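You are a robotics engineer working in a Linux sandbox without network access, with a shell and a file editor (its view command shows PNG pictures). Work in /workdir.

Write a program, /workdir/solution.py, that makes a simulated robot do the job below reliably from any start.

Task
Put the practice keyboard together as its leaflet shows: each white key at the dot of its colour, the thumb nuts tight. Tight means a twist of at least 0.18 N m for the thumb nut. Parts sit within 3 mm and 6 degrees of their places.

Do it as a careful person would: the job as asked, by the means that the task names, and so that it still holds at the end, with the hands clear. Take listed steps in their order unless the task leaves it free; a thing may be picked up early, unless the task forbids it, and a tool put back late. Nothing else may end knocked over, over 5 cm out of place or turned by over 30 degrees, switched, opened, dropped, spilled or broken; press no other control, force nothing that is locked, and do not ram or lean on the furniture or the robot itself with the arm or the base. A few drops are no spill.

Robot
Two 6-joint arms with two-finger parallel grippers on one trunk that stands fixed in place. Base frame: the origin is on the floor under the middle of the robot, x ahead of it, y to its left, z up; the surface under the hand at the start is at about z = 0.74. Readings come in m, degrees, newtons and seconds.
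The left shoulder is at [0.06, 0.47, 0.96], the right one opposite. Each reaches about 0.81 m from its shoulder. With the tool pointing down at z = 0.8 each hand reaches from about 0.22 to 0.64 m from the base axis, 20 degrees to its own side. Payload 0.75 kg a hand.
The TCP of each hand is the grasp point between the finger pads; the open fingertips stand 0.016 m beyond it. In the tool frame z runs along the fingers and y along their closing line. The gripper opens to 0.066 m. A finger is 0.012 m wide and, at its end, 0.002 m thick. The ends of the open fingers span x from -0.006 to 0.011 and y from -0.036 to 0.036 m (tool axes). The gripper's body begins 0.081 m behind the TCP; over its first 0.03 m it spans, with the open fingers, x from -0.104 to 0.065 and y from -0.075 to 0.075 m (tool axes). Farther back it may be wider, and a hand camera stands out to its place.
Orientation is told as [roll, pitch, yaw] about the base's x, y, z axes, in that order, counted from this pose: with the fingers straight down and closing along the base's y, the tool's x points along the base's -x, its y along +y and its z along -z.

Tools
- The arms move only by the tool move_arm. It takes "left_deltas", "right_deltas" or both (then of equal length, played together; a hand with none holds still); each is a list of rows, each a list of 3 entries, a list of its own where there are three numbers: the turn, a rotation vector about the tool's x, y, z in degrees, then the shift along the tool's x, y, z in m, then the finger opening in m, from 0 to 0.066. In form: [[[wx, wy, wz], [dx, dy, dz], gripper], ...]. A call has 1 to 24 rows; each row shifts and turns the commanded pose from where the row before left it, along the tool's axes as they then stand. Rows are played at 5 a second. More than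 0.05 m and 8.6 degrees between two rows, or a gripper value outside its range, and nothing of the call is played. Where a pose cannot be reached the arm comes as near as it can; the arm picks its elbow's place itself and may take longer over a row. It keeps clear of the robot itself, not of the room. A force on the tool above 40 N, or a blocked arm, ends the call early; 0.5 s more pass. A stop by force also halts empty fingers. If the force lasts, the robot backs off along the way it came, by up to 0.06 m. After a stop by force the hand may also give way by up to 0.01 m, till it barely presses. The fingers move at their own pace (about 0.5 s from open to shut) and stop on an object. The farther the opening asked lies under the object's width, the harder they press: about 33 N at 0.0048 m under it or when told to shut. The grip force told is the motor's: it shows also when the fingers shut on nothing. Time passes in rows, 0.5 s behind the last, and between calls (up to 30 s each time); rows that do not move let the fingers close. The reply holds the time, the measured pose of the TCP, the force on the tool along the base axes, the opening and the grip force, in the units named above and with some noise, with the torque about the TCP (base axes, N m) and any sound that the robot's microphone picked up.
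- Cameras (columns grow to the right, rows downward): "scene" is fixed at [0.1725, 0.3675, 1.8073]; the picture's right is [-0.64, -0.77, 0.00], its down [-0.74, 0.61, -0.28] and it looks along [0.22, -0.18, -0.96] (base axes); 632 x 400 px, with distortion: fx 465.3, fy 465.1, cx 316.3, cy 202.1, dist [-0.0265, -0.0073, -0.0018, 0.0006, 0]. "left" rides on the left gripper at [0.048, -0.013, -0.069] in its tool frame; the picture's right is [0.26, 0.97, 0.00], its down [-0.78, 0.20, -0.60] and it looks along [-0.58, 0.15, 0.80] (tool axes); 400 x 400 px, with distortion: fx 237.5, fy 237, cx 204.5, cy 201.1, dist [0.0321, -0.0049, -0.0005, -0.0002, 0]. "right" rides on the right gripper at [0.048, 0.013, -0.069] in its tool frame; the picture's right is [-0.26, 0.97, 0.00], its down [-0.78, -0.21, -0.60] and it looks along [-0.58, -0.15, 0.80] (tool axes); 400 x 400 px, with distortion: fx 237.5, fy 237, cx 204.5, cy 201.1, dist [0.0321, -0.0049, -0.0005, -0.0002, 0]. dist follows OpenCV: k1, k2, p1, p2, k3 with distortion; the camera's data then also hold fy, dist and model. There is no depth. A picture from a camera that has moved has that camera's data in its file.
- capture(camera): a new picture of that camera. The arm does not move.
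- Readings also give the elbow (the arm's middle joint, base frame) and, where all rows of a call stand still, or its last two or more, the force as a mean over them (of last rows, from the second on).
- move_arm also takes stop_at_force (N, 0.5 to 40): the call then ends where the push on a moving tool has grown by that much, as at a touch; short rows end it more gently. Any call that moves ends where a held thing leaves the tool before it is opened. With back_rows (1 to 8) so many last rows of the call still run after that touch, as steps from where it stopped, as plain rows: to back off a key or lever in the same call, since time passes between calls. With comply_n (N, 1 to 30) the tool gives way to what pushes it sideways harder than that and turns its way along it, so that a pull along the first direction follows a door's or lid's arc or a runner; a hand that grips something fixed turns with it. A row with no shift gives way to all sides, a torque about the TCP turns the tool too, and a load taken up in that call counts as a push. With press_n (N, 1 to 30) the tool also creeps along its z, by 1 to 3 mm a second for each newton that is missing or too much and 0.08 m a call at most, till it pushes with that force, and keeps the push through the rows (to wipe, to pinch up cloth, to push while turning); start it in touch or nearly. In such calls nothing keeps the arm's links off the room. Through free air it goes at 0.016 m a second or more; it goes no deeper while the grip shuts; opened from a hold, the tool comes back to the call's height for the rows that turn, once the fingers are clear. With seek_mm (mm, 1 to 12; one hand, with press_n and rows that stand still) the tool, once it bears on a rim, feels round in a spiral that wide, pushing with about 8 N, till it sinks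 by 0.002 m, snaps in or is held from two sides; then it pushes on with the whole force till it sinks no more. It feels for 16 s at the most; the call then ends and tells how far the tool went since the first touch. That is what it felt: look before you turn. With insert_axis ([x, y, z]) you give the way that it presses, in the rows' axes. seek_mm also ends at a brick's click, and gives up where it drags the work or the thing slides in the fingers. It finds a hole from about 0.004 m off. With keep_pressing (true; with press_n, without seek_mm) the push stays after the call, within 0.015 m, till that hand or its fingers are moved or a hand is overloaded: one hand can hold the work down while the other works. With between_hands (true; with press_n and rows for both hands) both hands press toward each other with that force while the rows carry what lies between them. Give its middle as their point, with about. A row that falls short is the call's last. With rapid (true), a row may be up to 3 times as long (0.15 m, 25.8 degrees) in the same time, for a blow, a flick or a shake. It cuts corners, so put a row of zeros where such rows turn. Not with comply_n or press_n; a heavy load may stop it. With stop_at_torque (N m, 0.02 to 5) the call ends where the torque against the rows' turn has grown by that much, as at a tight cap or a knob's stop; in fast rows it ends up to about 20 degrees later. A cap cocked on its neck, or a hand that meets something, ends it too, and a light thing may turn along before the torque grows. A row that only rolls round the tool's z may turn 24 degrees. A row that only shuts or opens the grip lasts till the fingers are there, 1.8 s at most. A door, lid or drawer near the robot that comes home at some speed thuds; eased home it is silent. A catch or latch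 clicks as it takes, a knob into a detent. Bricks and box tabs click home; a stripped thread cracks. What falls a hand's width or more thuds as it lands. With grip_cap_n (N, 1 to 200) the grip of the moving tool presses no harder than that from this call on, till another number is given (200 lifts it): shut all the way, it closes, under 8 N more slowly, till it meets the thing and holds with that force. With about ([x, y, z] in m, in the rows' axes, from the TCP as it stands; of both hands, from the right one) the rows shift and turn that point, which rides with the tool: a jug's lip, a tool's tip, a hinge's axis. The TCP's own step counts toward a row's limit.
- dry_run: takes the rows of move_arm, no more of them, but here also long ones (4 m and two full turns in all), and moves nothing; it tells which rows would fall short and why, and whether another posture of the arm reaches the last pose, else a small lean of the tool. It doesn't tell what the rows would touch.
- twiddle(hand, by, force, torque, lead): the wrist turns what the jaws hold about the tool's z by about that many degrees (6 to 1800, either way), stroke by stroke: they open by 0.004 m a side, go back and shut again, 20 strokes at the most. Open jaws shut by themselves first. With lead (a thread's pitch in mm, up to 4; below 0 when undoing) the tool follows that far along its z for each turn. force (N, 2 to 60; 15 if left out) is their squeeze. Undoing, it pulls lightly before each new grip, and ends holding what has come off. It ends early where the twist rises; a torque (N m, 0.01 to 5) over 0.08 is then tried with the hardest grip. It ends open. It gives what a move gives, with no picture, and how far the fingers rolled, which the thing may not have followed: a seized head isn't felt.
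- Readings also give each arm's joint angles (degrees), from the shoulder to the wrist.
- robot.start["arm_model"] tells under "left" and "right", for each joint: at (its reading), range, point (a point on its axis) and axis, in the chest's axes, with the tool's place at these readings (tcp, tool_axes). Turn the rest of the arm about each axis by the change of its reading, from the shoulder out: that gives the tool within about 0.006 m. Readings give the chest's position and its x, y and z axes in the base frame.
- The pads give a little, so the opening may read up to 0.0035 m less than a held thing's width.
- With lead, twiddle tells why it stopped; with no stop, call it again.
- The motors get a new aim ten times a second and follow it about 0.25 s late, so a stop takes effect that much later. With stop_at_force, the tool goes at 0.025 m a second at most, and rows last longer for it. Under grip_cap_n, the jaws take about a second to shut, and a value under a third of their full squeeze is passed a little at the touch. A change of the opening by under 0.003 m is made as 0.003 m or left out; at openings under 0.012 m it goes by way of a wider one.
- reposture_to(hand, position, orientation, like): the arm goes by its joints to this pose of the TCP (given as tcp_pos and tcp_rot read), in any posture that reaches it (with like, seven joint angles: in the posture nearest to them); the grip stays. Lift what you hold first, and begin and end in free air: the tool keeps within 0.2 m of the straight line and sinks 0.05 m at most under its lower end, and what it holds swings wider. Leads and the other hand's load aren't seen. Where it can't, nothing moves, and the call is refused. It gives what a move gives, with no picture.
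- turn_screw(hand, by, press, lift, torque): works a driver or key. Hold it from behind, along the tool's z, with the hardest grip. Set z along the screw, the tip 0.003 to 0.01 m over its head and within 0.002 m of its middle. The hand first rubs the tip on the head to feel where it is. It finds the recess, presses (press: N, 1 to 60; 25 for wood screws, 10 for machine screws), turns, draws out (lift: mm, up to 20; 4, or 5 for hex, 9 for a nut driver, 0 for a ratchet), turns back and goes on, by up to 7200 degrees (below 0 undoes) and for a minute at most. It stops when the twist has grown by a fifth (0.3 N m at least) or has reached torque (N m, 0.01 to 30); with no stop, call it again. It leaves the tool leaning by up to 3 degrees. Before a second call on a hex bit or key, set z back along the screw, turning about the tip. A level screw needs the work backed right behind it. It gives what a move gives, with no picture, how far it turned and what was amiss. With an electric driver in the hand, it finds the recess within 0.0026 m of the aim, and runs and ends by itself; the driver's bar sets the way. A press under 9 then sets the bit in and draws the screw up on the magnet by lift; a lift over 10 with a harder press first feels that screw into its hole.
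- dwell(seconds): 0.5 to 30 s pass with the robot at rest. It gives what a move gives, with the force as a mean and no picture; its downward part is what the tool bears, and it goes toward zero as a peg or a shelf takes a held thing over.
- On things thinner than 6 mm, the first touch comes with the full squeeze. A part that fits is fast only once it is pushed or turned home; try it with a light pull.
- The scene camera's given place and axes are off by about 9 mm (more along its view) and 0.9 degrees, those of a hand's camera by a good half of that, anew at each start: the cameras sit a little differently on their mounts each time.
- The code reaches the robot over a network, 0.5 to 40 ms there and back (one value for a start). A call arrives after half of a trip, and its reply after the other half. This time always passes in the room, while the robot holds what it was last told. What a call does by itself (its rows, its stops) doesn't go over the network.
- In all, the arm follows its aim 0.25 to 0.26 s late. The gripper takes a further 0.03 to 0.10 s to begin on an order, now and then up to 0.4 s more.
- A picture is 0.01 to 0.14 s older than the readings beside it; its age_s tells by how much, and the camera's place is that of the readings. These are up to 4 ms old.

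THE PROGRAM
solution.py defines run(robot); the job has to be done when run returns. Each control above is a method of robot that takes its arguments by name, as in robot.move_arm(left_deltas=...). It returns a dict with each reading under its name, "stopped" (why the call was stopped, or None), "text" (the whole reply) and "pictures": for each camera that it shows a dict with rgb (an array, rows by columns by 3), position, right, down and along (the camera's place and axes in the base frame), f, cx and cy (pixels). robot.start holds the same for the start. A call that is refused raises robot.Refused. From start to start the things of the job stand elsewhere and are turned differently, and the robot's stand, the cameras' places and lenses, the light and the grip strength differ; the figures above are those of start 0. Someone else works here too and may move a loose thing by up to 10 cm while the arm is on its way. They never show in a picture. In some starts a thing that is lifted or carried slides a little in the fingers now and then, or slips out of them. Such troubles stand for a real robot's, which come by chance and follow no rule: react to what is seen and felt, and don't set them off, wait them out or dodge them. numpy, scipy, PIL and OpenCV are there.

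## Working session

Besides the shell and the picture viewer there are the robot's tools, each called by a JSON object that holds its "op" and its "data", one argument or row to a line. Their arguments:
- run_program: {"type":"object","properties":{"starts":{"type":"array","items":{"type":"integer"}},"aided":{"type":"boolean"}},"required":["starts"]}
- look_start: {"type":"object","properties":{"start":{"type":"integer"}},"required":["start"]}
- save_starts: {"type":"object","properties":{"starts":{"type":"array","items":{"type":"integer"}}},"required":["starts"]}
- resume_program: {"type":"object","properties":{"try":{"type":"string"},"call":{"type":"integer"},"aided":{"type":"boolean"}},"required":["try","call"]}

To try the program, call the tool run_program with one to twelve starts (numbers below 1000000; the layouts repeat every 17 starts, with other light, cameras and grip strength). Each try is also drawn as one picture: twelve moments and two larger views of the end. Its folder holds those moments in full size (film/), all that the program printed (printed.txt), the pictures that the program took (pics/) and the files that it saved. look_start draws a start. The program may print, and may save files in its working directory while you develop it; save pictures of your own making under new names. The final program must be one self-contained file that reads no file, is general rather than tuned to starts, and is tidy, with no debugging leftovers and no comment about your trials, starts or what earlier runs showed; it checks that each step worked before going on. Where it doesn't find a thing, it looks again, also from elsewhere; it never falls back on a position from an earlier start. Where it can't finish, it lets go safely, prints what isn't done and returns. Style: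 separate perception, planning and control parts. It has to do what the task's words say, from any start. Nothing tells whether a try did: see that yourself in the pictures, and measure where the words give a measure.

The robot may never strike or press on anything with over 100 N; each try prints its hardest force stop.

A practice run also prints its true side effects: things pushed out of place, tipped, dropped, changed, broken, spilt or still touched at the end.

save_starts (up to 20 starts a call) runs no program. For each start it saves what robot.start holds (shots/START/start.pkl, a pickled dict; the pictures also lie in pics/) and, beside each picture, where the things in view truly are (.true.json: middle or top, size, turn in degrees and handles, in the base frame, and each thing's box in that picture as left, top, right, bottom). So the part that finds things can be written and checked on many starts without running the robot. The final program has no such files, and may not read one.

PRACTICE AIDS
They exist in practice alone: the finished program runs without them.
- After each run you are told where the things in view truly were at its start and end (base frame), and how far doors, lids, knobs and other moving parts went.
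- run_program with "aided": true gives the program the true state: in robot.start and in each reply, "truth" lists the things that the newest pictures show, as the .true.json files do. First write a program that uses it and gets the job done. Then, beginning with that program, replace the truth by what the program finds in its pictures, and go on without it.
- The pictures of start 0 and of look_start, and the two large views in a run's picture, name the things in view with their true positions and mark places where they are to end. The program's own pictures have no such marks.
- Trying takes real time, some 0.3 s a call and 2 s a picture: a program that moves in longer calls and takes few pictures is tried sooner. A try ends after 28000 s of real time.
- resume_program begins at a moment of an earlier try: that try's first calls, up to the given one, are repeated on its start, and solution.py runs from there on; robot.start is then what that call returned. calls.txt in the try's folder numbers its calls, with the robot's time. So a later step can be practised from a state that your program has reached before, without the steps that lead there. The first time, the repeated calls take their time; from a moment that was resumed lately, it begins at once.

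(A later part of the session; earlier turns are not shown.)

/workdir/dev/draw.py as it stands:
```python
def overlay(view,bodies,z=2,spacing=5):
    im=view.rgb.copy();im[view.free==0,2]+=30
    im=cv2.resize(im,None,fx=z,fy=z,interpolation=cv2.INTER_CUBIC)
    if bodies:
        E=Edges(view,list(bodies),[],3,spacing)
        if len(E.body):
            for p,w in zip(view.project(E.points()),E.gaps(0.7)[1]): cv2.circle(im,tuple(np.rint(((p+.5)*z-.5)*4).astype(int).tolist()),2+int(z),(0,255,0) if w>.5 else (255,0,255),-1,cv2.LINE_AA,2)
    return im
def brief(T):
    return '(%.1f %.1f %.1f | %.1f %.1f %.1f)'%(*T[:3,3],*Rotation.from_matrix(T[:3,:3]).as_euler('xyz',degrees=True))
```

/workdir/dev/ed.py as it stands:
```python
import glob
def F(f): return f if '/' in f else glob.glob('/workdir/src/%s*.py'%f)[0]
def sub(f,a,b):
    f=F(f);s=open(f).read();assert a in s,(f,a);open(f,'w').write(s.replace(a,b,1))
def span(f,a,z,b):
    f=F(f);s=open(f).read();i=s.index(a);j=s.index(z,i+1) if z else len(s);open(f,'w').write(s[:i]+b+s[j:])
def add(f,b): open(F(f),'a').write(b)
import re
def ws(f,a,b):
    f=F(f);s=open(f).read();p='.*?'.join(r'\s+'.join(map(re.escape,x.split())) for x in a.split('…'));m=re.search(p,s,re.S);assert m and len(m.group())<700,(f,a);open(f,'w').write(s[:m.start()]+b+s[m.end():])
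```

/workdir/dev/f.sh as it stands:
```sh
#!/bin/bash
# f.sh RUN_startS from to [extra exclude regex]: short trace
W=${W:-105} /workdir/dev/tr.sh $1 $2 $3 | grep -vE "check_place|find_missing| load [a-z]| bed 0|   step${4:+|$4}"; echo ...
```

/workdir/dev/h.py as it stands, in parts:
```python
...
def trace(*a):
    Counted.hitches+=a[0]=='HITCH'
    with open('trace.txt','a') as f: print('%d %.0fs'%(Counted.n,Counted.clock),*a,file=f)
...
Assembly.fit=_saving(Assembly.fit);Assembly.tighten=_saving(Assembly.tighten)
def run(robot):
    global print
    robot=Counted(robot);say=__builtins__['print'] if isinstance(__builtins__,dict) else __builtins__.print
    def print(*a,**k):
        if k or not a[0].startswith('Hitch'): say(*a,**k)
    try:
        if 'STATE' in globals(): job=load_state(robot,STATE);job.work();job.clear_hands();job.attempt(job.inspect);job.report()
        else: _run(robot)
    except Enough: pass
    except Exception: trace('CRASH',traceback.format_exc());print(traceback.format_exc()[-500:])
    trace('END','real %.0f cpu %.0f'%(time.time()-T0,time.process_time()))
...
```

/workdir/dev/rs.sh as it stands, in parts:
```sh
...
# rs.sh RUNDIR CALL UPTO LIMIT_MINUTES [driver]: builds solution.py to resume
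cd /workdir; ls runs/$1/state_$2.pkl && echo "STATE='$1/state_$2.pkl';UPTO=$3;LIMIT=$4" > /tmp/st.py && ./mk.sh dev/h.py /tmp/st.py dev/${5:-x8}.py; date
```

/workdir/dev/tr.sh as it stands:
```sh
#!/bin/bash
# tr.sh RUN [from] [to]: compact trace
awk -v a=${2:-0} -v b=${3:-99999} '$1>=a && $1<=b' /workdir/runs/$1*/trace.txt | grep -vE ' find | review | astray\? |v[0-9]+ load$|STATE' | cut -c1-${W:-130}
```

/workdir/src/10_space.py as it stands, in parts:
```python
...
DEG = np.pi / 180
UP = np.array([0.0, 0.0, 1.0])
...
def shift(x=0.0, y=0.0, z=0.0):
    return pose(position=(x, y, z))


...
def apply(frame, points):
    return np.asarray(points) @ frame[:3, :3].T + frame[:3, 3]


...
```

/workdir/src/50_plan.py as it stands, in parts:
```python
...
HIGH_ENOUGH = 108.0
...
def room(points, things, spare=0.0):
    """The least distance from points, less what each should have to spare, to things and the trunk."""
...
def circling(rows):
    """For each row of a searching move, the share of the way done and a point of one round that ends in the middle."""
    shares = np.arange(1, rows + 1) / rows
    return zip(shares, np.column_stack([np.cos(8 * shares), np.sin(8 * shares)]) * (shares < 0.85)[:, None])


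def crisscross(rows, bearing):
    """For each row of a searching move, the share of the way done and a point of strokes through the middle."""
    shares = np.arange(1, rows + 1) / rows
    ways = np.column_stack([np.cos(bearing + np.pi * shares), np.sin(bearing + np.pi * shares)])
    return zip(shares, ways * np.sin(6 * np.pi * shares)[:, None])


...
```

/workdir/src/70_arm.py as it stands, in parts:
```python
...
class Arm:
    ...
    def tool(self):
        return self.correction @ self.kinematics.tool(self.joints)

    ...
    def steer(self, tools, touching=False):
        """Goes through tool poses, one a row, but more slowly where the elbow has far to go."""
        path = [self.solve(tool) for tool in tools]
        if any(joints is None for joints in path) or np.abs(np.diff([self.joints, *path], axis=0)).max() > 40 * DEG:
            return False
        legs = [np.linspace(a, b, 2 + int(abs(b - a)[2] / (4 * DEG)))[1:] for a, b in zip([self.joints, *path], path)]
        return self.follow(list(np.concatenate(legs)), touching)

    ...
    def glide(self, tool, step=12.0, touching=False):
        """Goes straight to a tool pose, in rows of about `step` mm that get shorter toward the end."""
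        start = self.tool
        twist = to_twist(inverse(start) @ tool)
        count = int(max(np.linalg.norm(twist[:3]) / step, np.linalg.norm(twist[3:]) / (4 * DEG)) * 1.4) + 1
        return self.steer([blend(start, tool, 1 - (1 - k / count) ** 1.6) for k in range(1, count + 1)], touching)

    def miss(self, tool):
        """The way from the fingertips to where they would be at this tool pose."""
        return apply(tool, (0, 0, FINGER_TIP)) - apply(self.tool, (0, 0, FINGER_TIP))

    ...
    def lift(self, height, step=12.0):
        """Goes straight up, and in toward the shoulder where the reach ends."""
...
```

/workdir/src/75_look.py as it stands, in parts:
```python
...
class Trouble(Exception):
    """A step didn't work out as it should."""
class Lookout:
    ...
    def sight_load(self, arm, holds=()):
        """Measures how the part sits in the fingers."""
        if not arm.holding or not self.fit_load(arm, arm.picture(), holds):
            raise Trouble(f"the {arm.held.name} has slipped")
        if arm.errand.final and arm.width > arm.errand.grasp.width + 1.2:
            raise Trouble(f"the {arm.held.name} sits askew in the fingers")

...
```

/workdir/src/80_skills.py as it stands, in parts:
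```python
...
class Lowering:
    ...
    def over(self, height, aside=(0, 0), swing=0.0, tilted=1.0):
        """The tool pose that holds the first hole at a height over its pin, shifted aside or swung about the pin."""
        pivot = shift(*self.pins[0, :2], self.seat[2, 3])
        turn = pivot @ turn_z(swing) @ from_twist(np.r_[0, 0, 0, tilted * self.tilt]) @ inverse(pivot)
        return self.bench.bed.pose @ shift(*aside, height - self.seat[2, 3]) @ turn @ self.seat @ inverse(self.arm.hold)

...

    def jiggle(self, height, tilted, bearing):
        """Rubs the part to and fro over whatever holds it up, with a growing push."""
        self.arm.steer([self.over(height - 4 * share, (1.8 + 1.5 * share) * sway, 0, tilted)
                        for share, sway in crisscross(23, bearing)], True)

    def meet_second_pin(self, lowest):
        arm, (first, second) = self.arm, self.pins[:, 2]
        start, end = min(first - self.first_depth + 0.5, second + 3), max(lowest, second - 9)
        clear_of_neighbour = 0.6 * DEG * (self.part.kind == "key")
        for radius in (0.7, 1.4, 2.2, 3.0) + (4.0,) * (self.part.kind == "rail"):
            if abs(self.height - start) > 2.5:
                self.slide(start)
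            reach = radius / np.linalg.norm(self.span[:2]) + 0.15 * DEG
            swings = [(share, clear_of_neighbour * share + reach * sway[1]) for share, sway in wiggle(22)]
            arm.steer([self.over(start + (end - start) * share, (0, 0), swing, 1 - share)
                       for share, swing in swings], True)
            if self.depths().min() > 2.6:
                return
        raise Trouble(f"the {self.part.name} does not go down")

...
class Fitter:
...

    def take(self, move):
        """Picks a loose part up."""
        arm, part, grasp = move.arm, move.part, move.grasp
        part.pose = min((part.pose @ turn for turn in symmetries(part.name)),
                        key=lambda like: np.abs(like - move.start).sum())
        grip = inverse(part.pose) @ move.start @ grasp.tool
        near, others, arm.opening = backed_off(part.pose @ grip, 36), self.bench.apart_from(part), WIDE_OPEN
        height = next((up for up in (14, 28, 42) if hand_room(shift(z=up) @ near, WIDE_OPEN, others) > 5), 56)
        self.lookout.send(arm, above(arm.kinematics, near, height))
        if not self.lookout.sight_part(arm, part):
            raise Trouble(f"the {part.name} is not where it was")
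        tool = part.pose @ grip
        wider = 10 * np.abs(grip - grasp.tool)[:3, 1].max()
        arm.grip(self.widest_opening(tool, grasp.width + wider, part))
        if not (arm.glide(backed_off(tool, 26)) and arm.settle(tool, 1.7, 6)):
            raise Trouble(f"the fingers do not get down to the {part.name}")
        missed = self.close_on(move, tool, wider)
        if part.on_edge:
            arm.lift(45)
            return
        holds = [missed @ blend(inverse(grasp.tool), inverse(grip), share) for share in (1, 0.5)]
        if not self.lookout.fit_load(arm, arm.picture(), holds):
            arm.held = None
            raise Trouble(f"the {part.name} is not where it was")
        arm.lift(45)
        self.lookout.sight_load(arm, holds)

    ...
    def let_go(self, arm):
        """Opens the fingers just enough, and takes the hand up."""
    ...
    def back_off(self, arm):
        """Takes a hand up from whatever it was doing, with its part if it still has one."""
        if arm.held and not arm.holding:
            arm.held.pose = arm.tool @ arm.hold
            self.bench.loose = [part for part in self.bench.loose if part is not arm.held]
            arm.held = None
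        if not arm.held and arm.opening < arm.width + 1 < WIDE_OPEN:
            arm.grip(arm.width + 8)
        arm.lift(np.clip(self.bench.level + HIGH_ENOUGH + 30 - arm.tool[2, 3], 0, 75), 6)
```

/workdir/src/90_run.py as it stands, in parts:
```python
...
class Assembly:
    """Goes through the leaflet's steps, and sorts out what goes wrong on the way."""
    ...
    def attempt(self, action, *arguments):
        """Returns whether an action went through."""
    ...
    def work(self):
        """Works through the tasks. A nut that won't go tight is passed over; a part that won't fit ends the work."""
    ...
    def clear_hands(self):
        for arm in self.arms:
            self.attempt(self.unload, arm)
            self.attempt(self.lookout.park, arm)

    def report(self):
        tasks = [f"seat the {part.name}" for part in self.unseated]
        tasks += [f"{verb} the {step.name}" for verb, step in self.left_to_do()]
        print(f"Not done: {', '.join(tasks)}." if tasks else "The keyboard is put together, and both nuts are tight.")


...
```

```bash
cd /workdir; python3 - <<'E'
import sys;sys.path.insert(0,'dev')
from ed import *
span('80','    def jiggle(self','    def meet_second_pin','''    def jiggle(self, height, tilted, attempt):
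        """Rubs the part to and fro over whatever holds it up, with a growing push; each time in another way."""
        swing = (-0.5, 0, 0.5)[attempt % 3] * DEG
        self.arm.steer([self.over(height - 4 * share, (1.8 + 1.5 * share) * sway, swing * (share < 0.9), tilted)
                        for share, sway in crisscross(23, attempt)], True)

''')
sub('80','''    def take(self, move):''','''    def lift_load(self, arm, height, step=12.0):
        """Lifts a held part, off the bed in short, circling steps. One that sticks there is put back and let go."""
        part, start, up = arm.held, arm.tool, 0
        outline = apply(start @ arm.hold, part.shape.edge_point[::3])
        while up < height and room(outline + UP * up, [self.bench.bed]) < 2:
            tools = [shift(*0.6 * sway, up + 8 * share) @ start for share, sway in circling(5)]
            if not arm.steer(tools, True):
                break
            trace("  lifting", arm.miss(tools[-1]).round(1), arm.reply[arm.side + "_ft_force"])
            if arm.miss(tools[-1])[2] > 8 + 2 * arm.scatter:
                arm.glide(start, 4, touching=True)
                self.let_go(arm)
                raise Trouble(f"the {part.name} sticks on its pins")
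            up += 8
        arm.lift(height - up, step)

    def take(self, move):''')
sub('80','''        arm.lift(45)
        self.lookout.sight_load(arm, holds)''','''        self.lift_load(arm, 45)
        self.lookout.sight_load(arm, holds)''')
ws('80','arm.lift(np.clip(self.bench.level + HIGH_ENOUGH + 30 - arm.tool[2, 3], 0, 75), 6)','''height = np.clip(self.bench.level + HIGH_ENOUGH + 30 - arm.tool[2, 3], 0, 75)
        if arm.held:
            self.lift_load(arm, height, 6)
        else:
            arm.lift(height, 6)''')
span('90','def run(robot):','','''def run(robot):
    job = Assembly(robot)
    if job.attempt(job.lookout.survey) or job.attempt(job.lookout.survey):
        job.work()
        job.attempt(job.inspect)
    job.clear_hands()
    job.report()
''')
sub('dev/h.py','job.work();job.clear_hands();job.attempt(job.inspect);job.report()','job.work();job.attempt(job.inspect);job.clear_hands();job.report()')
E
python3 dev/final.py; for a in "306 90 96" "311 444 450" "313 144 150" "315 100 116" "319 535 550" "322 380 396" "306 765 784" "306 1120 1132"; do set -- $a; echo "== $a"; W=130 dev/f.sh 036_start$1 $2 $3 'CREPT|nudge'; done
```

```text
2897 lines
== 306 90 96
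91 184s seated [[0.78, 1.2]] 0.78 (0.6 0.9 0.7 | 1.3 0.1 -0.5)
91 184s v12 seated
91 184s STEP re re left True False 1.1 (81.0 0.0 23.0 | 180.0 0.0 -0.0)
93 189s v14 part re 0.80
96 194s HITCH fit the fingers do not get down to the re
...
== 311 444 450
447 767s STEP cheek cheek left True False 1.0 (121.2 0.0 39.5 | 180.0 -24.0 -0.0)
450 776s v173 part cheek 0.54
450 776s HITCH fit the cheek is not where it was
...
== 313 144 150
146 272s v40 part fa 0.77
150 277s gripped 0.0 [-0.1 -0.4  1.1] 23.8
150 277s HITCH fit the fingers did not close on the fa
...
== 315 100 116
105 195s   holes [[1.6, 3.0, 3.4], [1.6, 3.0, 9.0]] [-0.5, 2.0, 3.2]
107 199s   holes [[0.6, 1.3, -6.4], [0.6, 1.1, -0.1]] [-2.3, 0.5, 3.1]
109 205s   holes [[4.0, -1.6, -6.6], [3.9, -1.2, 0.2]] [-2.9, 5.0, 9.0]
111 212s   holes [[2.9, -1.7, -6.9], [2.8, -0.8, 2.3]] [-4.3, 2.5, 8.8]
113 218s   holes [[4.0, -1.6, -7.3], [4.0, -1.0, 0.4]] [-2.5, 1.0, 9.0]
116 225s   holes [[3.2, -1.1, -7.1], [3.2, -0.2, 0.1]] [-2.2, 0.4, 6.3]
116 225s HITCH fit the re does not go down
...
== 319 535 550
540 991s   holes [[1.6, -1.2, 6.8], [1.6, -1.2, 13.1]] [2.1, -2.5, 1.9]
542 995s   holes [[2.3, -0.6, -3.8], [2.3, 0.5, 3.9]] [0.8, -0.5, 2.2]
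544 1001s   holes [[3.7, -3.8, -4.1], [3.7, -5.0, 3.3]] [-1.8, -0.2, 9.2]
546 1007s   holes [[4.1, -3.1, -5.1], [4.1, -2.7, 0.1]] [-2.4, 1.2, 8.7]
548 1013s   holes [[2.9, -4.0, -6.4], [2.9, -4.2, 0.4]] [-0.2, -3.7, 7.9]
550 1019s   holes [[3.2, -2.0, -6.5], [3.1, -1.3, 3.3]] [-4.0, 1.1, 6.4]
550 1019s HITCH fit the sharp does not go down
...
== 322 380 396
384 679s   holes [[3.1, 0.0, -0.3], [3.1, -0.3, 5.5]] [-7.0, -14.6, 0.8]
386 683s   holes [[1.9, 2.1, -7.1], [1.9, 2.4, -0.6]] [1.5, 2.7, 2.7]
389 690s   holes [[0.3, -0.5, -6.1], [0.2, -0.6, 4.5]] [-6.9, -14.1, 4.4]
391 696s   holes [[0.4, 2.8, -6.6], [0.3, 3.4, 2.6]] [-5.7, -9.2, 4.6]
393 701s   holes [[-0.1, 2.9, -7.8], [-0.1, 3.5, -1.2]] [-8.9, -16.8, 4.6]
396 707s   holes [[1.6, -0.7, -9.8], [1.5, -1.2, 0.1]] [-7.3, -17.2, 1.4]
396 707s HITCH fit the sharp does not go down
...
== 306 765 784
765 1362s   holes [[1.1, -1.1, -2.9], [3.1, -1.1, -1.2]] [4.2, 0.2, 2.8]
767 1364s   holes [[1.4, -2.7, 8.9], [-0.6, -2.7, 10.9]] [-1.2, 0.9, -4.7]
769 1368s   holes [[0.3, -1.0, -3.4], [2.4, -1.1, 1.7]] [1.4, 0.7, 6.0]
772 1374s   holes [[1.1, -1.1, -3.1], [1.3, -1.1, -1.7]] [7.7, -3.5, 4.7]
775 1381s   holes [[1.5, -1.6, -2.1], [1.5, -1.6, -1.5]] [1.2, -0.5, 0.9]
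778 1388s   holes [[2.6, -2.9, -2.0], [1.9, -2.9, -1.3]] [10.3, -5.2, 3.3]
781 1394s   holes [[2.5, -3.3, -1.7], [0.1, -3.4, -5.1]] [11.4, -4.5, 4.0]
784 1401s   holes [[2.1, -3.5, -2.1], [2.7, -3.5, -2.3]] [11.2, -5.5, 3.0]
784 1401s HITCH fit the rail does not go down
...
== 306 1120 1132
1120 2155s   turn 4 0.15 0.2 24.7 [ 2.2  3.3 -1.3]
1121 2156s   turn 4 0.19 0.24 24.8 [ 1.8  4.5 -0.9]
1122 2157s   turn 4 0.06 0.11 24.5 [ 2.5  5.4 -1.1]
1123 2158s   turn 4 0.1 0.15 23.9 [ 3.4  6.2 -1.3]
1124 2158s   turn 4 0.18 0.23 23.9 [ 3.7  7.2 -0.8]
1126 2161s v437 nut 0.81 all 0.74 (50.0 -97.7 69.1 | 0.0 -0.0 0.0)
1126 2161s stroke 0.19 gap 0.63
1127 2170s   turn 22 0.1 0.15 24.1 [ 0.8  4.5 -2.9]
1128 2171s   turn 4 0.16 0.21 23.9 [ 0.6  5.7 -1.9]
1129 2172s   turn 4 0.18 0.23 23.8 [ 1.5  6.5 -3.1]
1130 2172s   turn 4 -0.07 -0.01 22.9 [ 1.8  7.8 -2.9]
1131 2173s   turn 4 -0.03 0.02 22.0 [ 2.3  9.1 -2.4]
1132 2174s HITCH tighten the fingers have lost the nut
...
```

```bash
cd /workdir && ls && wc -l src/*.py && python3 dev/final.py && wc -l /tmp/clean.py
```

```text
__pycache__
dev
mk.sh
old
pics
runs
shots
solution.py
src
start0
    14 src/00_head.py
    79 src/10_space.py
    33 src/15_looks.py
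    91 src/20_shapes.py
   116 src/22_kit.py
    80 src/30_kinematics.py
    38 src/32_hand.py
   340 src/40_fit.py
   394 src/45_find.py
   156 src/46_stray.py
    82 src/48_bench.py
   121 src/50_plan.py
   352 src/55_grasp.py
   229 src/70_arm.py
   276 src/75_look.py
   303 src/80_skills.py
    79 src/85_screw.py
   137 src/90_run.py
  2920 total
2897 lines
2896 /tmp/clean.py
```

```bash
cd /workdir && cat src/90_run.py && cat src/80_skills.py
```

```text
# ======================================================================
# The job
# ======================================================================

class Assembly:
    """Goes through the leaflet's steps, and sorts out what goes wrong on the way."""

    MOST_MOVES = {"fit": 14, "tighten": 8}

    def __init__(self, robot):
        self.arms, self.bench = [Arm(robot, side) for side in ("left", "right")], Bench()
        self.lookout = Lookout(self.arms, self.bench)
        self.fitter = Fitter(self.lookout)
        self.hitches = (Trouble, robot.Refused, cv2.error, ValueError)
        self.move, self.failed_takes, self.unseated = None, [], []

    def left_to_do(self):
        """The tasks that are still open, in their order: (verb, step)."""
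        bench = self.bench
        slack_nuts = [step for part, step in zip(bench.fitted, STEPS) if part.kind == "nut" and part not in bench.tight]
        return [("tighten", step) for step in slack_nuts] + [("fit", step) for step in STEPS[len(bench.fitted):]]

    def attempt(self, action, *arguments):
        """Returns whether an action went through."""
        try:
            action(*arguments)
            return True
        except self.hitches as hitch:
            print(f"Hitch: {hitch}.")
            trace("HITCH", action.__name__, hitch)
            return False

    def fit(self, step):
        """Makes one move toward fitting a step's part: to its seat, to a better place, upright, or clear of another."""
        arms, bench, fitter = self.arms, self.bench, self.fitter
        for part in bench.named(step.name):
            if in_seat(part, bench.bed.pose @ step.seat):
                bench.take_as_fitted(part, step)
                return
        move, onward = next_moves(arms, bench, step)
        if not move or sum(np.linalg.norm(place - move.part.middle) < 15 for place in self.failed_takes) > 1:
            self.loosen([move.part] if move else bench.named(step.name))
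            return
        trace("STEP", step.name, move.part.name, move.arm.side, move.final, bool(onward), round(move.cost, 1), brief(move.grasp.tool))
        self.move = move
        self.failed_takes.append(move.part.middle)
        fitter.take(move)
        self.failed_takes = []
        if onward:
            fitter.hand_over(move, onward)
        if not move.final:
            fitter.put_down(onward or move)
            if move.part.kind == "nut":
                self.lookout.check_place(move.part.middle)
            return
        (fitter.start_nut if step.name == "nut" else fitter.seat)(move, step)
        bench.take_as_fitted(move.part, step)

    def loosen(self, parts):
        """Pushes one of some parts that can't be taken as they lie."""
        self.move, self.failed_takes = shoving_move(self.arms, self.bench, parts), []
        if not self.move:
            raise Trouble("no hand can get at the next part")
        trace("SHOVE", self.move.part.name, self.move.arm.side, brief(self.move.start), brief(self.move.goal))
        self.fitter.shove(self.move)

    def tighten(self, step):
        nut = next(part for part, its_step in zip(self.bench.fitted, STEPS) if its_step is step)
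        Screwing(self.lookout, nut, step).tighten()
        self.bench.tight.append(nut)

    def check_bed(self):
        """Finds the bed again, and takes back the last step if its part isn't where it was put."""
        bench, view = self.bench, self.lookout.check_bed()
        if not view:
            raise Trouble("the key bed is nowhere to be seen")
        if bench.fitted and bench.fitted[-1] not in bench.tight and bench.fitted[-1] in self.lookout.astray(view):
            bench.loose.append(bench.fitted.pop())
            self.lookout.check_place(bench.loose[-1].middle)

    def unload(self, arm):
        if arm.holding:
            self.fitter.put_down(unloading_move(arm, self.bench))

    def recover(self, step):
        """Frees the hands after a hitch, and finds out how things stand."""
        for arm in self.arms:
            self.attempt(self.fitter.back_off, arm)
        self.attempt(self.check_bed)
        for arm in self.arms:
            if not self.attempt(self.unload, arm):
                self.attempt(self.fitter.back_off, arm)
        if self.move:
            self.move.arm.mishaps[id(self.move.grasp)] += 1
        for part in [self.move.part] if self.move else self.bench.named(step.name)[-1:]:
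            self.attempt(self.lookout.check_place, part.middle)
        self.attempt(self.lookout.find_missing)

    def work(self):
        """Works through the tasks. A nut that won't go tight is passed over; a part that won't fit ends the work."""
        moves = collections.Counter()
        self.attempt(self.lookout.find_missing)
        while tasks := [(verb, step) for verb, step in self.left_to_do()
                        if moves[verb, id(step)] <= self.MOST_MOVES[verb]]:
            (verb, step), self.move = tasks[0], None
            moves[verb, id(step)] += 1
            if moves["fit", id(step)] > self.MOST_MOVES["fit"]:
                return
            action = self.fit if verb == "fit" else self.tighten
            if any(arm.held for arm in self.arms) or not self.attempt(action, step):
                self.recover(step)

    def inspect(self):
        """A last look at the keyboard, from well above it."""
        view = self.lookout.check_bed()
        self.unseated = self.lookout.astray(view) if view else []

    def clear_hands(self):
        for arm in self.arms:
            self.attempt(self.unload, arm)
            self.attempt(self.lookout.park, arm)

    def report(self):
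        tasks = [f"seat the {part.name}" for part in self.unseated]
        tasks += [f"{verb} the {step.name}" for verb, step in self.left_to_do()]
        print(f"Not done: {', '.join(tasks)}." if tasks else "The keyboard is put together, and both nuts are tight.")


def run(robot):
    job = Assembly(robot)
    if job.attempt(job.lookout.survey) or job.attempt(job.lookout.survey):
        job.work()
        job.attempt(job.inspect)
    job.clear_hands()
    job.report()


# ======================================================================
# Control: taking, setting down and fitting parts
# ======================================================================

class Lowering:
    """Brings the part in one hand down over its pins, first one pin and then the other."""

    def __init__(self, lookout, arm, step, goal):
        self.lookout, self.bench, self.arm, self.part = lookout, lookout.bench, arm, arm.held
        self.seat = inverse(self.bench.bed.pose) @ goal
        self.seat[2, 3] = step.seat[2, 3]
        camera = apply(self.seat @ inverse(arm.hold), arm.kinematics.mount[:3, 3])
        self.pins = np.array(sorted(step.pins, key=lambda pin: (-pin[2], np.linalg.norm(pin - camera))))
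        self.span = self.pins[-1] - self.pins[0]
        self.radii = iter((1.0, 1.4, 1.9, 1.4, 2.4, 1.9))
        self.first_depth = 5.0 if self.part.kind in ("key", "sharp") else 7.0
        # Where both pins are equally high, the part is tilted so that it meets the second one later.
        rise = max(0.0, 1.2 * self.first_depth + self.span[2])
        self.tilt = np.cross(self.span, UP) * rise / max(self.span @ self.span, 1)

    def over(self, height, aside=(0, 0), swing=0.0, tilted=1.0):
        """The tool pose that holds the first hole at a height over its pin, shifted aside or swung about the pin."""
        pivot = shift(*self.pins[0, :2], self.seat[2, 3])
        turn = pivot @ turn_z(swing) @ from_twist(np.r_[0, 0, 0, tilted * self.tilt]) @ inverse(pivot)
        return self.bench.bed.pose @ shift(*aside, height - self.seat[2, 3]) @ turn @ self.seat @ inverse(self.arm.hold)

    @property
    def holes(self):
        """Where the lower ends of the part's holes were last seen, in the bed's frame."""
        holes = self.pins * (1, 1, 0) + UP * self.seat[2, 3]
        return apply(inverse(self.bench.bed.pose) @ self.part.pose @ inverse(self.seat), holes)

    @property
    def height(self):
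        return self.holes[0, 2]

    def depths(self):
        """Looks, and returns how deep each pin is in its hole; zero or less where it isn't in."""
        self.lookout.sight_bed(self.arm)
        offsets = self.pins - self.holes
        trace("  holes", (-offsets).round(1).tolist(), self.arm.reply[self.arm.side + "_ft_force"])
        return offsets[:, 2] * (np.linalg.norm(offsets[:, :2], axis=1) < 4)

    def approach(self):
        arm, top = self.arm, self.pins[0, 2]
        self.lookout.send(arm, above(arm.kinematics, self.over(top), 38))
        self.lookout.sight_bed(arm, first=True)

    def feel_for_hole(self, height, radii):
        """Circles the part on the pin that holds it up, and makes up for the arm giving way sideways as it presses."""
        aside = np.zeros(2)
        for radius in radii:
            miss = self.arm.miss(self.over(height))
            trace("    step", miss.round(1), radius, self.arm.reply[self.arm.side + "_ft_force"])
            if miss[2] > -0.4 * self.first_depth:
                return
            aside = np.clip(aside + 0.8 * miss[:2], -4, 4)
            self.arm.steer([shift(*aside) @ self.over(height, radius * way) for _, way in circling(11)], True)

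    def meet_first_pin(self):
        arm, top = self.arm, self.pins[0, 2]
        for radius in self.radii:
            arm.glide(self.over(top + 5 + 1.5 * arm.scatter))
            self.depths()
            way_there = [blend(arm.tool, self.over(top + 1), share) for share in np.linspace(0.25, 1, 6)]
            arm.steer(way_there + [self.over(top - depth) for depth in np.arange(self.first_depth + 1)], True)
            self.feel_for_hole(top - self.first_depth, (radius, radius + 0.7))
            if self.depths()[0] > 0.47 * self.first_depth:
                return
        raise Trouble(f"the {self.part.name} does not find its pin")

    def slide(self, end, tilted=1.0):
        """Takes the part along its pins to a height, in short steps, and jiggles it past the step in a stud."""
        arm, height, binds = self.arm, self.height, 0
        while height != end:
            height = max(end, height - 9, SHANK_TOP - 6 if height > SHANK_TOP - 3 else end)
            arm.glide(self.over(height, tilted=tilted), 3, touching=True)
            if arm.held_up(self.over(height, tilted=tilted)):
                if self.part.kind not in ("cheek", "rail"):
                    return
                binds += 1
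                self.depths()
                if binds > 8:
                    raise Trouble(f"the {self.part.name} binds on its pin")
                height = self.height
                self.jiggle(height, tilted, binds)
                self.depths()

    def jiggle(self, height, tilted, attempt):
        """Rubs the part to and fro over whatever holds it up, with a growing push; each time in another way."""
        swing = (-0.5, 0, 0.5)[attempt % 3] * DEG
        self.arm.steer([self.over(height - 4 * share, (1.8 + 1.5 * share) * sway, swing * (share < 0.9), tilted)
                        for share, sway in crisscross(23, attempt)], True)

    def meet_second_pin(self, lowest):
        arm, (first, second) = self.arm, self.pins[:, 2]
        start, end = min(first - self.first_depth + 0.5, second + 3), max(lowest, second - 9)
        clear_of_neighbour = 0.6 * DEG * (self.part.kind == "key")
        for radius in (0.7, 1.4, 2.2, 3.0) + (4.0,) * (self.part.kind == "rail"):
            if abs(self.height - start) > 2.5:
                self.slide(start)
            reach = radius / np.linalg.norm(self.span[:2]) + 0.15 * DEG
            swings = [(share, clear_of_neighbour * share + reach * sway[1]) for share, sway in wiggle(22)]
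            arm.steer([self.over(start + (end - start) * share, (0, 0), swing, 1 - share)
                       for share, swing in swings], True)
            if self.depths().min() > 2.6:
                return
        raise Trouble(f"the {self.part.name} does not go down")

    def lowest(self):
        """The lowest height to which the hand can take the part and still open."""
        heights = self.seat[2, 3] + np.arange(0.5, 17)
        rooms = [hand_room(self.over(height, tilted=0), self.arm.width + 5, self.bench.apart_from(self.part))
                 for height in heights]
        return max([heights[0]] + [height + 1 for height, clear in zip(heights, rooms) if clear < 0.7])


class Fitter:
    """The hands' skills."""

    def __init__(self, lookout):
        self.lookout, self.bench = lookout, lookout.bench

    def widest_opening(self, tool, width, part):
        """The opening that leaves the fingers most room between a part and its neighbours."""
        def leeway(gap):
            outside = hand_room(tool, width + 2 * gap, others, lambda points: self.bench.floor(points) - 5)
            return min(gap, outside)

        others = self.bench.apart_from(part)
        return width + 2 * max((9, 7, 5, 4, 3), key=leeway)

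    def close_on(self, move, tool, wider=0.0):
        """Shuts the fingers, which are about at a tool pose, on a part. Returns by how much they missed that pose."""
        arm = move.arm
        arm.grip(0)
        trace("gripped", arm.width, arm.miss(tool).round(1), arm.reply[arm.side + "_gripper_force"])
        if not (-18 if move.part.on_edge else -4.5) < arm.width - move.grasp.width < 6 + wider:
            raise Trouble(f"the fingers did not close on the {move.part.name}")
        missed = from_twist(to_twist(inverse(arm.tool) @ tool) * (1, 0, 1, 0, 1, 0))
        arm.held, arm.hold, arm.errand = move.part, missed @ inverse(move.grasp.tool), move
        return missed

    def lift_load(self, arm, height, step=12.0):
        """Lifts a held part, off the bed in short, circling steps. One that sticks there is put back and let go."""
        part, start, up = arm.held, arm.tool, 0
        outline = apply(start @ arm.hold, part.shape.edge_point[::3])
        while up < height and room(outline + UP * up, [self.bench.bed]) < 2:
            tools = [shift(*0.6 * sway, up + 8 * share) @ start for share, sway in circling(5)]
            if not arm.steer(tools, True):
                break
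            trace("  lifting", arm.miss(tools[-1]).round(1), arm.reply[arm.side + "_ft_force"])
            if arm.miss(tools[-1])[2] > 8 + 2 * arm.scatter:
                arm.glide(start, 4, touching=True)
                self.let_go(arm)
                raise Trouble(f"the {part.name} sticks on its pins")
            up += 8
        arm.lift(height - up, step)

    def take(self, move):
        """Picks a loose part up."""
        arm, part, grasp = move.arm, move.part, move.grasp
        part.pose = min((part.pose @ turn for turn in symmetries(part.name)),
                        key=lambda like: np.abs(like - move.start).sum())
        grip = inverse(part.pose) @ move.start @ grasp.tool
        near, others, arm.opening = backed_off(part.pose @ grip, 36), self.bench.apart_from(part), WIDE_OPEN
        height = next((up for up in (14, 28, 42) if hand_room(shift(z=up) @ near, WIDE_OPEN, others) > 5), 56)
        self.lookout.send(arm, above(arm.kinematics, near, height))
        if not self.lookout.sight_part(arm, part):
            raise Trouble(f"the {part.name} is not where it was")
        tool = part.pose @ grip
        wider = 10 * np.abs(grip - grasp.tool)[:3, 1].max()
        arm.grip(self.widest_opening(tool, grasp.width + wider, part))
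        if not (arm.glide(backed_off(tool, 26)) and arm.settle(tool, 1.7, 6)):
            raise Trouble(f"the fingers do not get down to the {part.name}")
        missed = self.close_on(move, tool, wider)
        if part.on_edge:
            arm.lift(45)
            return
        holds = [missed @ blend(inverse(grasp.tool), inverse(grip), share) for share in (1, 0.5)]
        if not self.lookout.fit_load(arm, arm.picture(), holds):
            arm.held = None
            raise Trouble(f"the {part.name} is not where it was")
        self.lift_load(arm, 45)
        self.lookout.sight_load(arm, holds)

    def hand_over(self, offer, onward):
        """Passes the held part to the other hand."""
        giver, taker, part = offer.arm, onward.arm, offer.part
        self.lookout.send(giver, giver.kinematics.joints(offer.goal @ inverse(giver.hold)))
        self.lookout.sight_load(giver)
        taker.opening = WIDE_OPEN
        near = taker.kinematics.joints(part.pose @ onward.grasp.tool @ shift(z=-55))
        if near is None or not taker.travel(near, part.middle[2] + 20):
            raise Trouble(f"the {taker.side} hand does not get to the {part.name}")
        self.lookout.sight_offer(taker, giver)
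        tool = part.pose @ onward.grasp.tool
        taker.opening = onward.grasp.width + 20
        if not (taker.settle(tool @ shift(z=-26), 3) and taker.settle(tool, 1.7)):
            raise Trouble(f"the {taker.side} hand does not get to the {part.name}")
        self.close_on(onward._replace(start=onward.goal), tool)
        giver.held = None
        giver.grip(offer.grasp.width + 20)
        giver.glide(giver.tool @ shift(z=-60))

    def let_go(self, arm):
        """Opens the fingers just enough, and takes the hand up."""
        part, arm.held = arm.held, None
        part.pose = arm.tool @ arm.hold
        arm.grip(self.widest_opening(arm.tool, arm.width, part))
        arm.glide(shift(z=22) @ arm.tool, 6)
        arm.lift(25)
        arm.grip(WIDE_OPEN)

    def put_down(self, move):
        """Lays the held part down."""
        arm, part = move.arm, move.part
        self.lookout.send(arm, above(arm.kinematics, move.goal @ move.grasp.tool, 45))
        seen = self.lookout.fit_load(arm, arm.picture())
        tool = move.goal @ inverse(arm.hold)
        clear = hand_room(tool, arm.width, self.bench.apart_from(part), self.bench.floor)
        if seen and arm.solve(tool) is not None and clear > -3:
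            arm.descend(tool, 7)
        else:
            arm.descend(move.goal @ move.grasp.tool, 35)
        self.let_go(arm)
        rest, level = lying(part.shape, quarter_turns(move.goal)), Part(part.name, move.goal).lowest
        place = shift(*part.middle[:2], level) @ turn_z(heading(part.pose))
        part.pose = place @ shift(*-apply(rest, part.shape.middle)[:2]) @ rest

    def shove(self, move):
        """Pushes a loose part along with the shut fingers, but not against anything that holds it."""
        arm, tool = move.arm, move.start @ move.grasp.tool
        arm.opening = 0
        self.lookout.send(arm, above(arm.kinematics, tool, 40))
        arm.descend(tool, 21)
        for share in np.linspace(0.2, 1, 5):
            if arm.near(tool, 4, 1.5):
                tool = blend(move.start, move.goal, share) @ move.grasp.tool
                arm.glide(tool, 4, touching=True)
        arm.lift(45)
        self.lookout.check_place(move.part.middle)

    def press(self, arm, part, tool, rise):
        """Pushes a part that stands `rise` too high down with the shut fingers, at the place where they held it."""
        tip = apply(inverse(part.pose) @ tool, (PAD_MIDDLE, 0, FINGER[0, 0]))
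        top = 60 - min(part.shape.cast(np.array([tip[0], 0, 60]), -UP[None])[0][0], 60)
        tool = shift(z=top - tip[2]) @ tool
        arm.opening = 0
        self.lookout.send(arm, above(arm.kinematics, tool, 25))
        arm.glide(shift(z=6) @ tool)
        for depth in np.arange(-2, rise + 2, 4):
            arm.steer([shift(*0.8 * sway, -depth - 4 * share) @ tool for share, sway in circling(8)], True)
            if arm.miss(shift(z=-depth - 4) @ tool)[2] < -7:
                break
        arm.lift(45)
        arm.grip(WIDE_OPEN)

    def seat(self, move, step):
        """Lowers the held part on to its pins, lets it go and sees that it is home."""
        arm, part = move.arm, move.part
        lowering = Lowering(self.lookout, arm, step, move.goal)
        lowering.approach()
        lowering.meet_first_pin()
        lowering.meet_second_pin(lowering.lowest())
        lowering.slide(lowering.lowest(), tilted=0)
        tool = lowering.over(lowering.lowest(), tilted=0)
        trace("release", lowering.lowest() - step.seat[2, 3], arm.miss(tool).round(1))
        self.let_go(arm)
        for presses_left in (2, 1, 0):
            off = self.lookout.sight_seated(arm, part, lowering.seat)
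            if off < (2.0 if presses_left else 2.8):
                return
            if off > 20 or not presses_left:
                raise Trouble(f"the {part.name} is not in its seat")
            self.press(arm, part, tool, off)

    def start_nut(self, move, step):
        """Slips the held nut over its stud, down to the start of the thread, and lets it go."""
        lowering = Lowering(self.lookout, move.arm, step, move.goal)
        lowering.approach()
        depth = 0.0
        while depth < 6:
            lowering.meet_first_pin()
            lowering.slide(step.seat[2, 3] + THREAD_LENGTH)
            depth = lowering.depths()[0]
        self.let_go(move.arm)

    def back_off(self, arm):
        """Takes a hand up from whatever it was doing, with its part if it still has one."""
        if arm.held and not arm.holding:
            arm.held.pose = arm.tool @ arm.hold
            self.bench.loose = [part for part in self.bench.loose if part is not arm.held]
            arm.held = None
        if not arm.held and arm.opening < arm.width + 1 < WIDE_OPEN:
            arm.grip(arm.width + 8)
        height = np.clip(self.bench.level + HIGH_ENOUGH + 30 - arm.tool[2, 3], 0, 75)
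        if arm.held:
            self.lift_load(arm, height, 6)
        else:
            arm.lift(height, 6)
```

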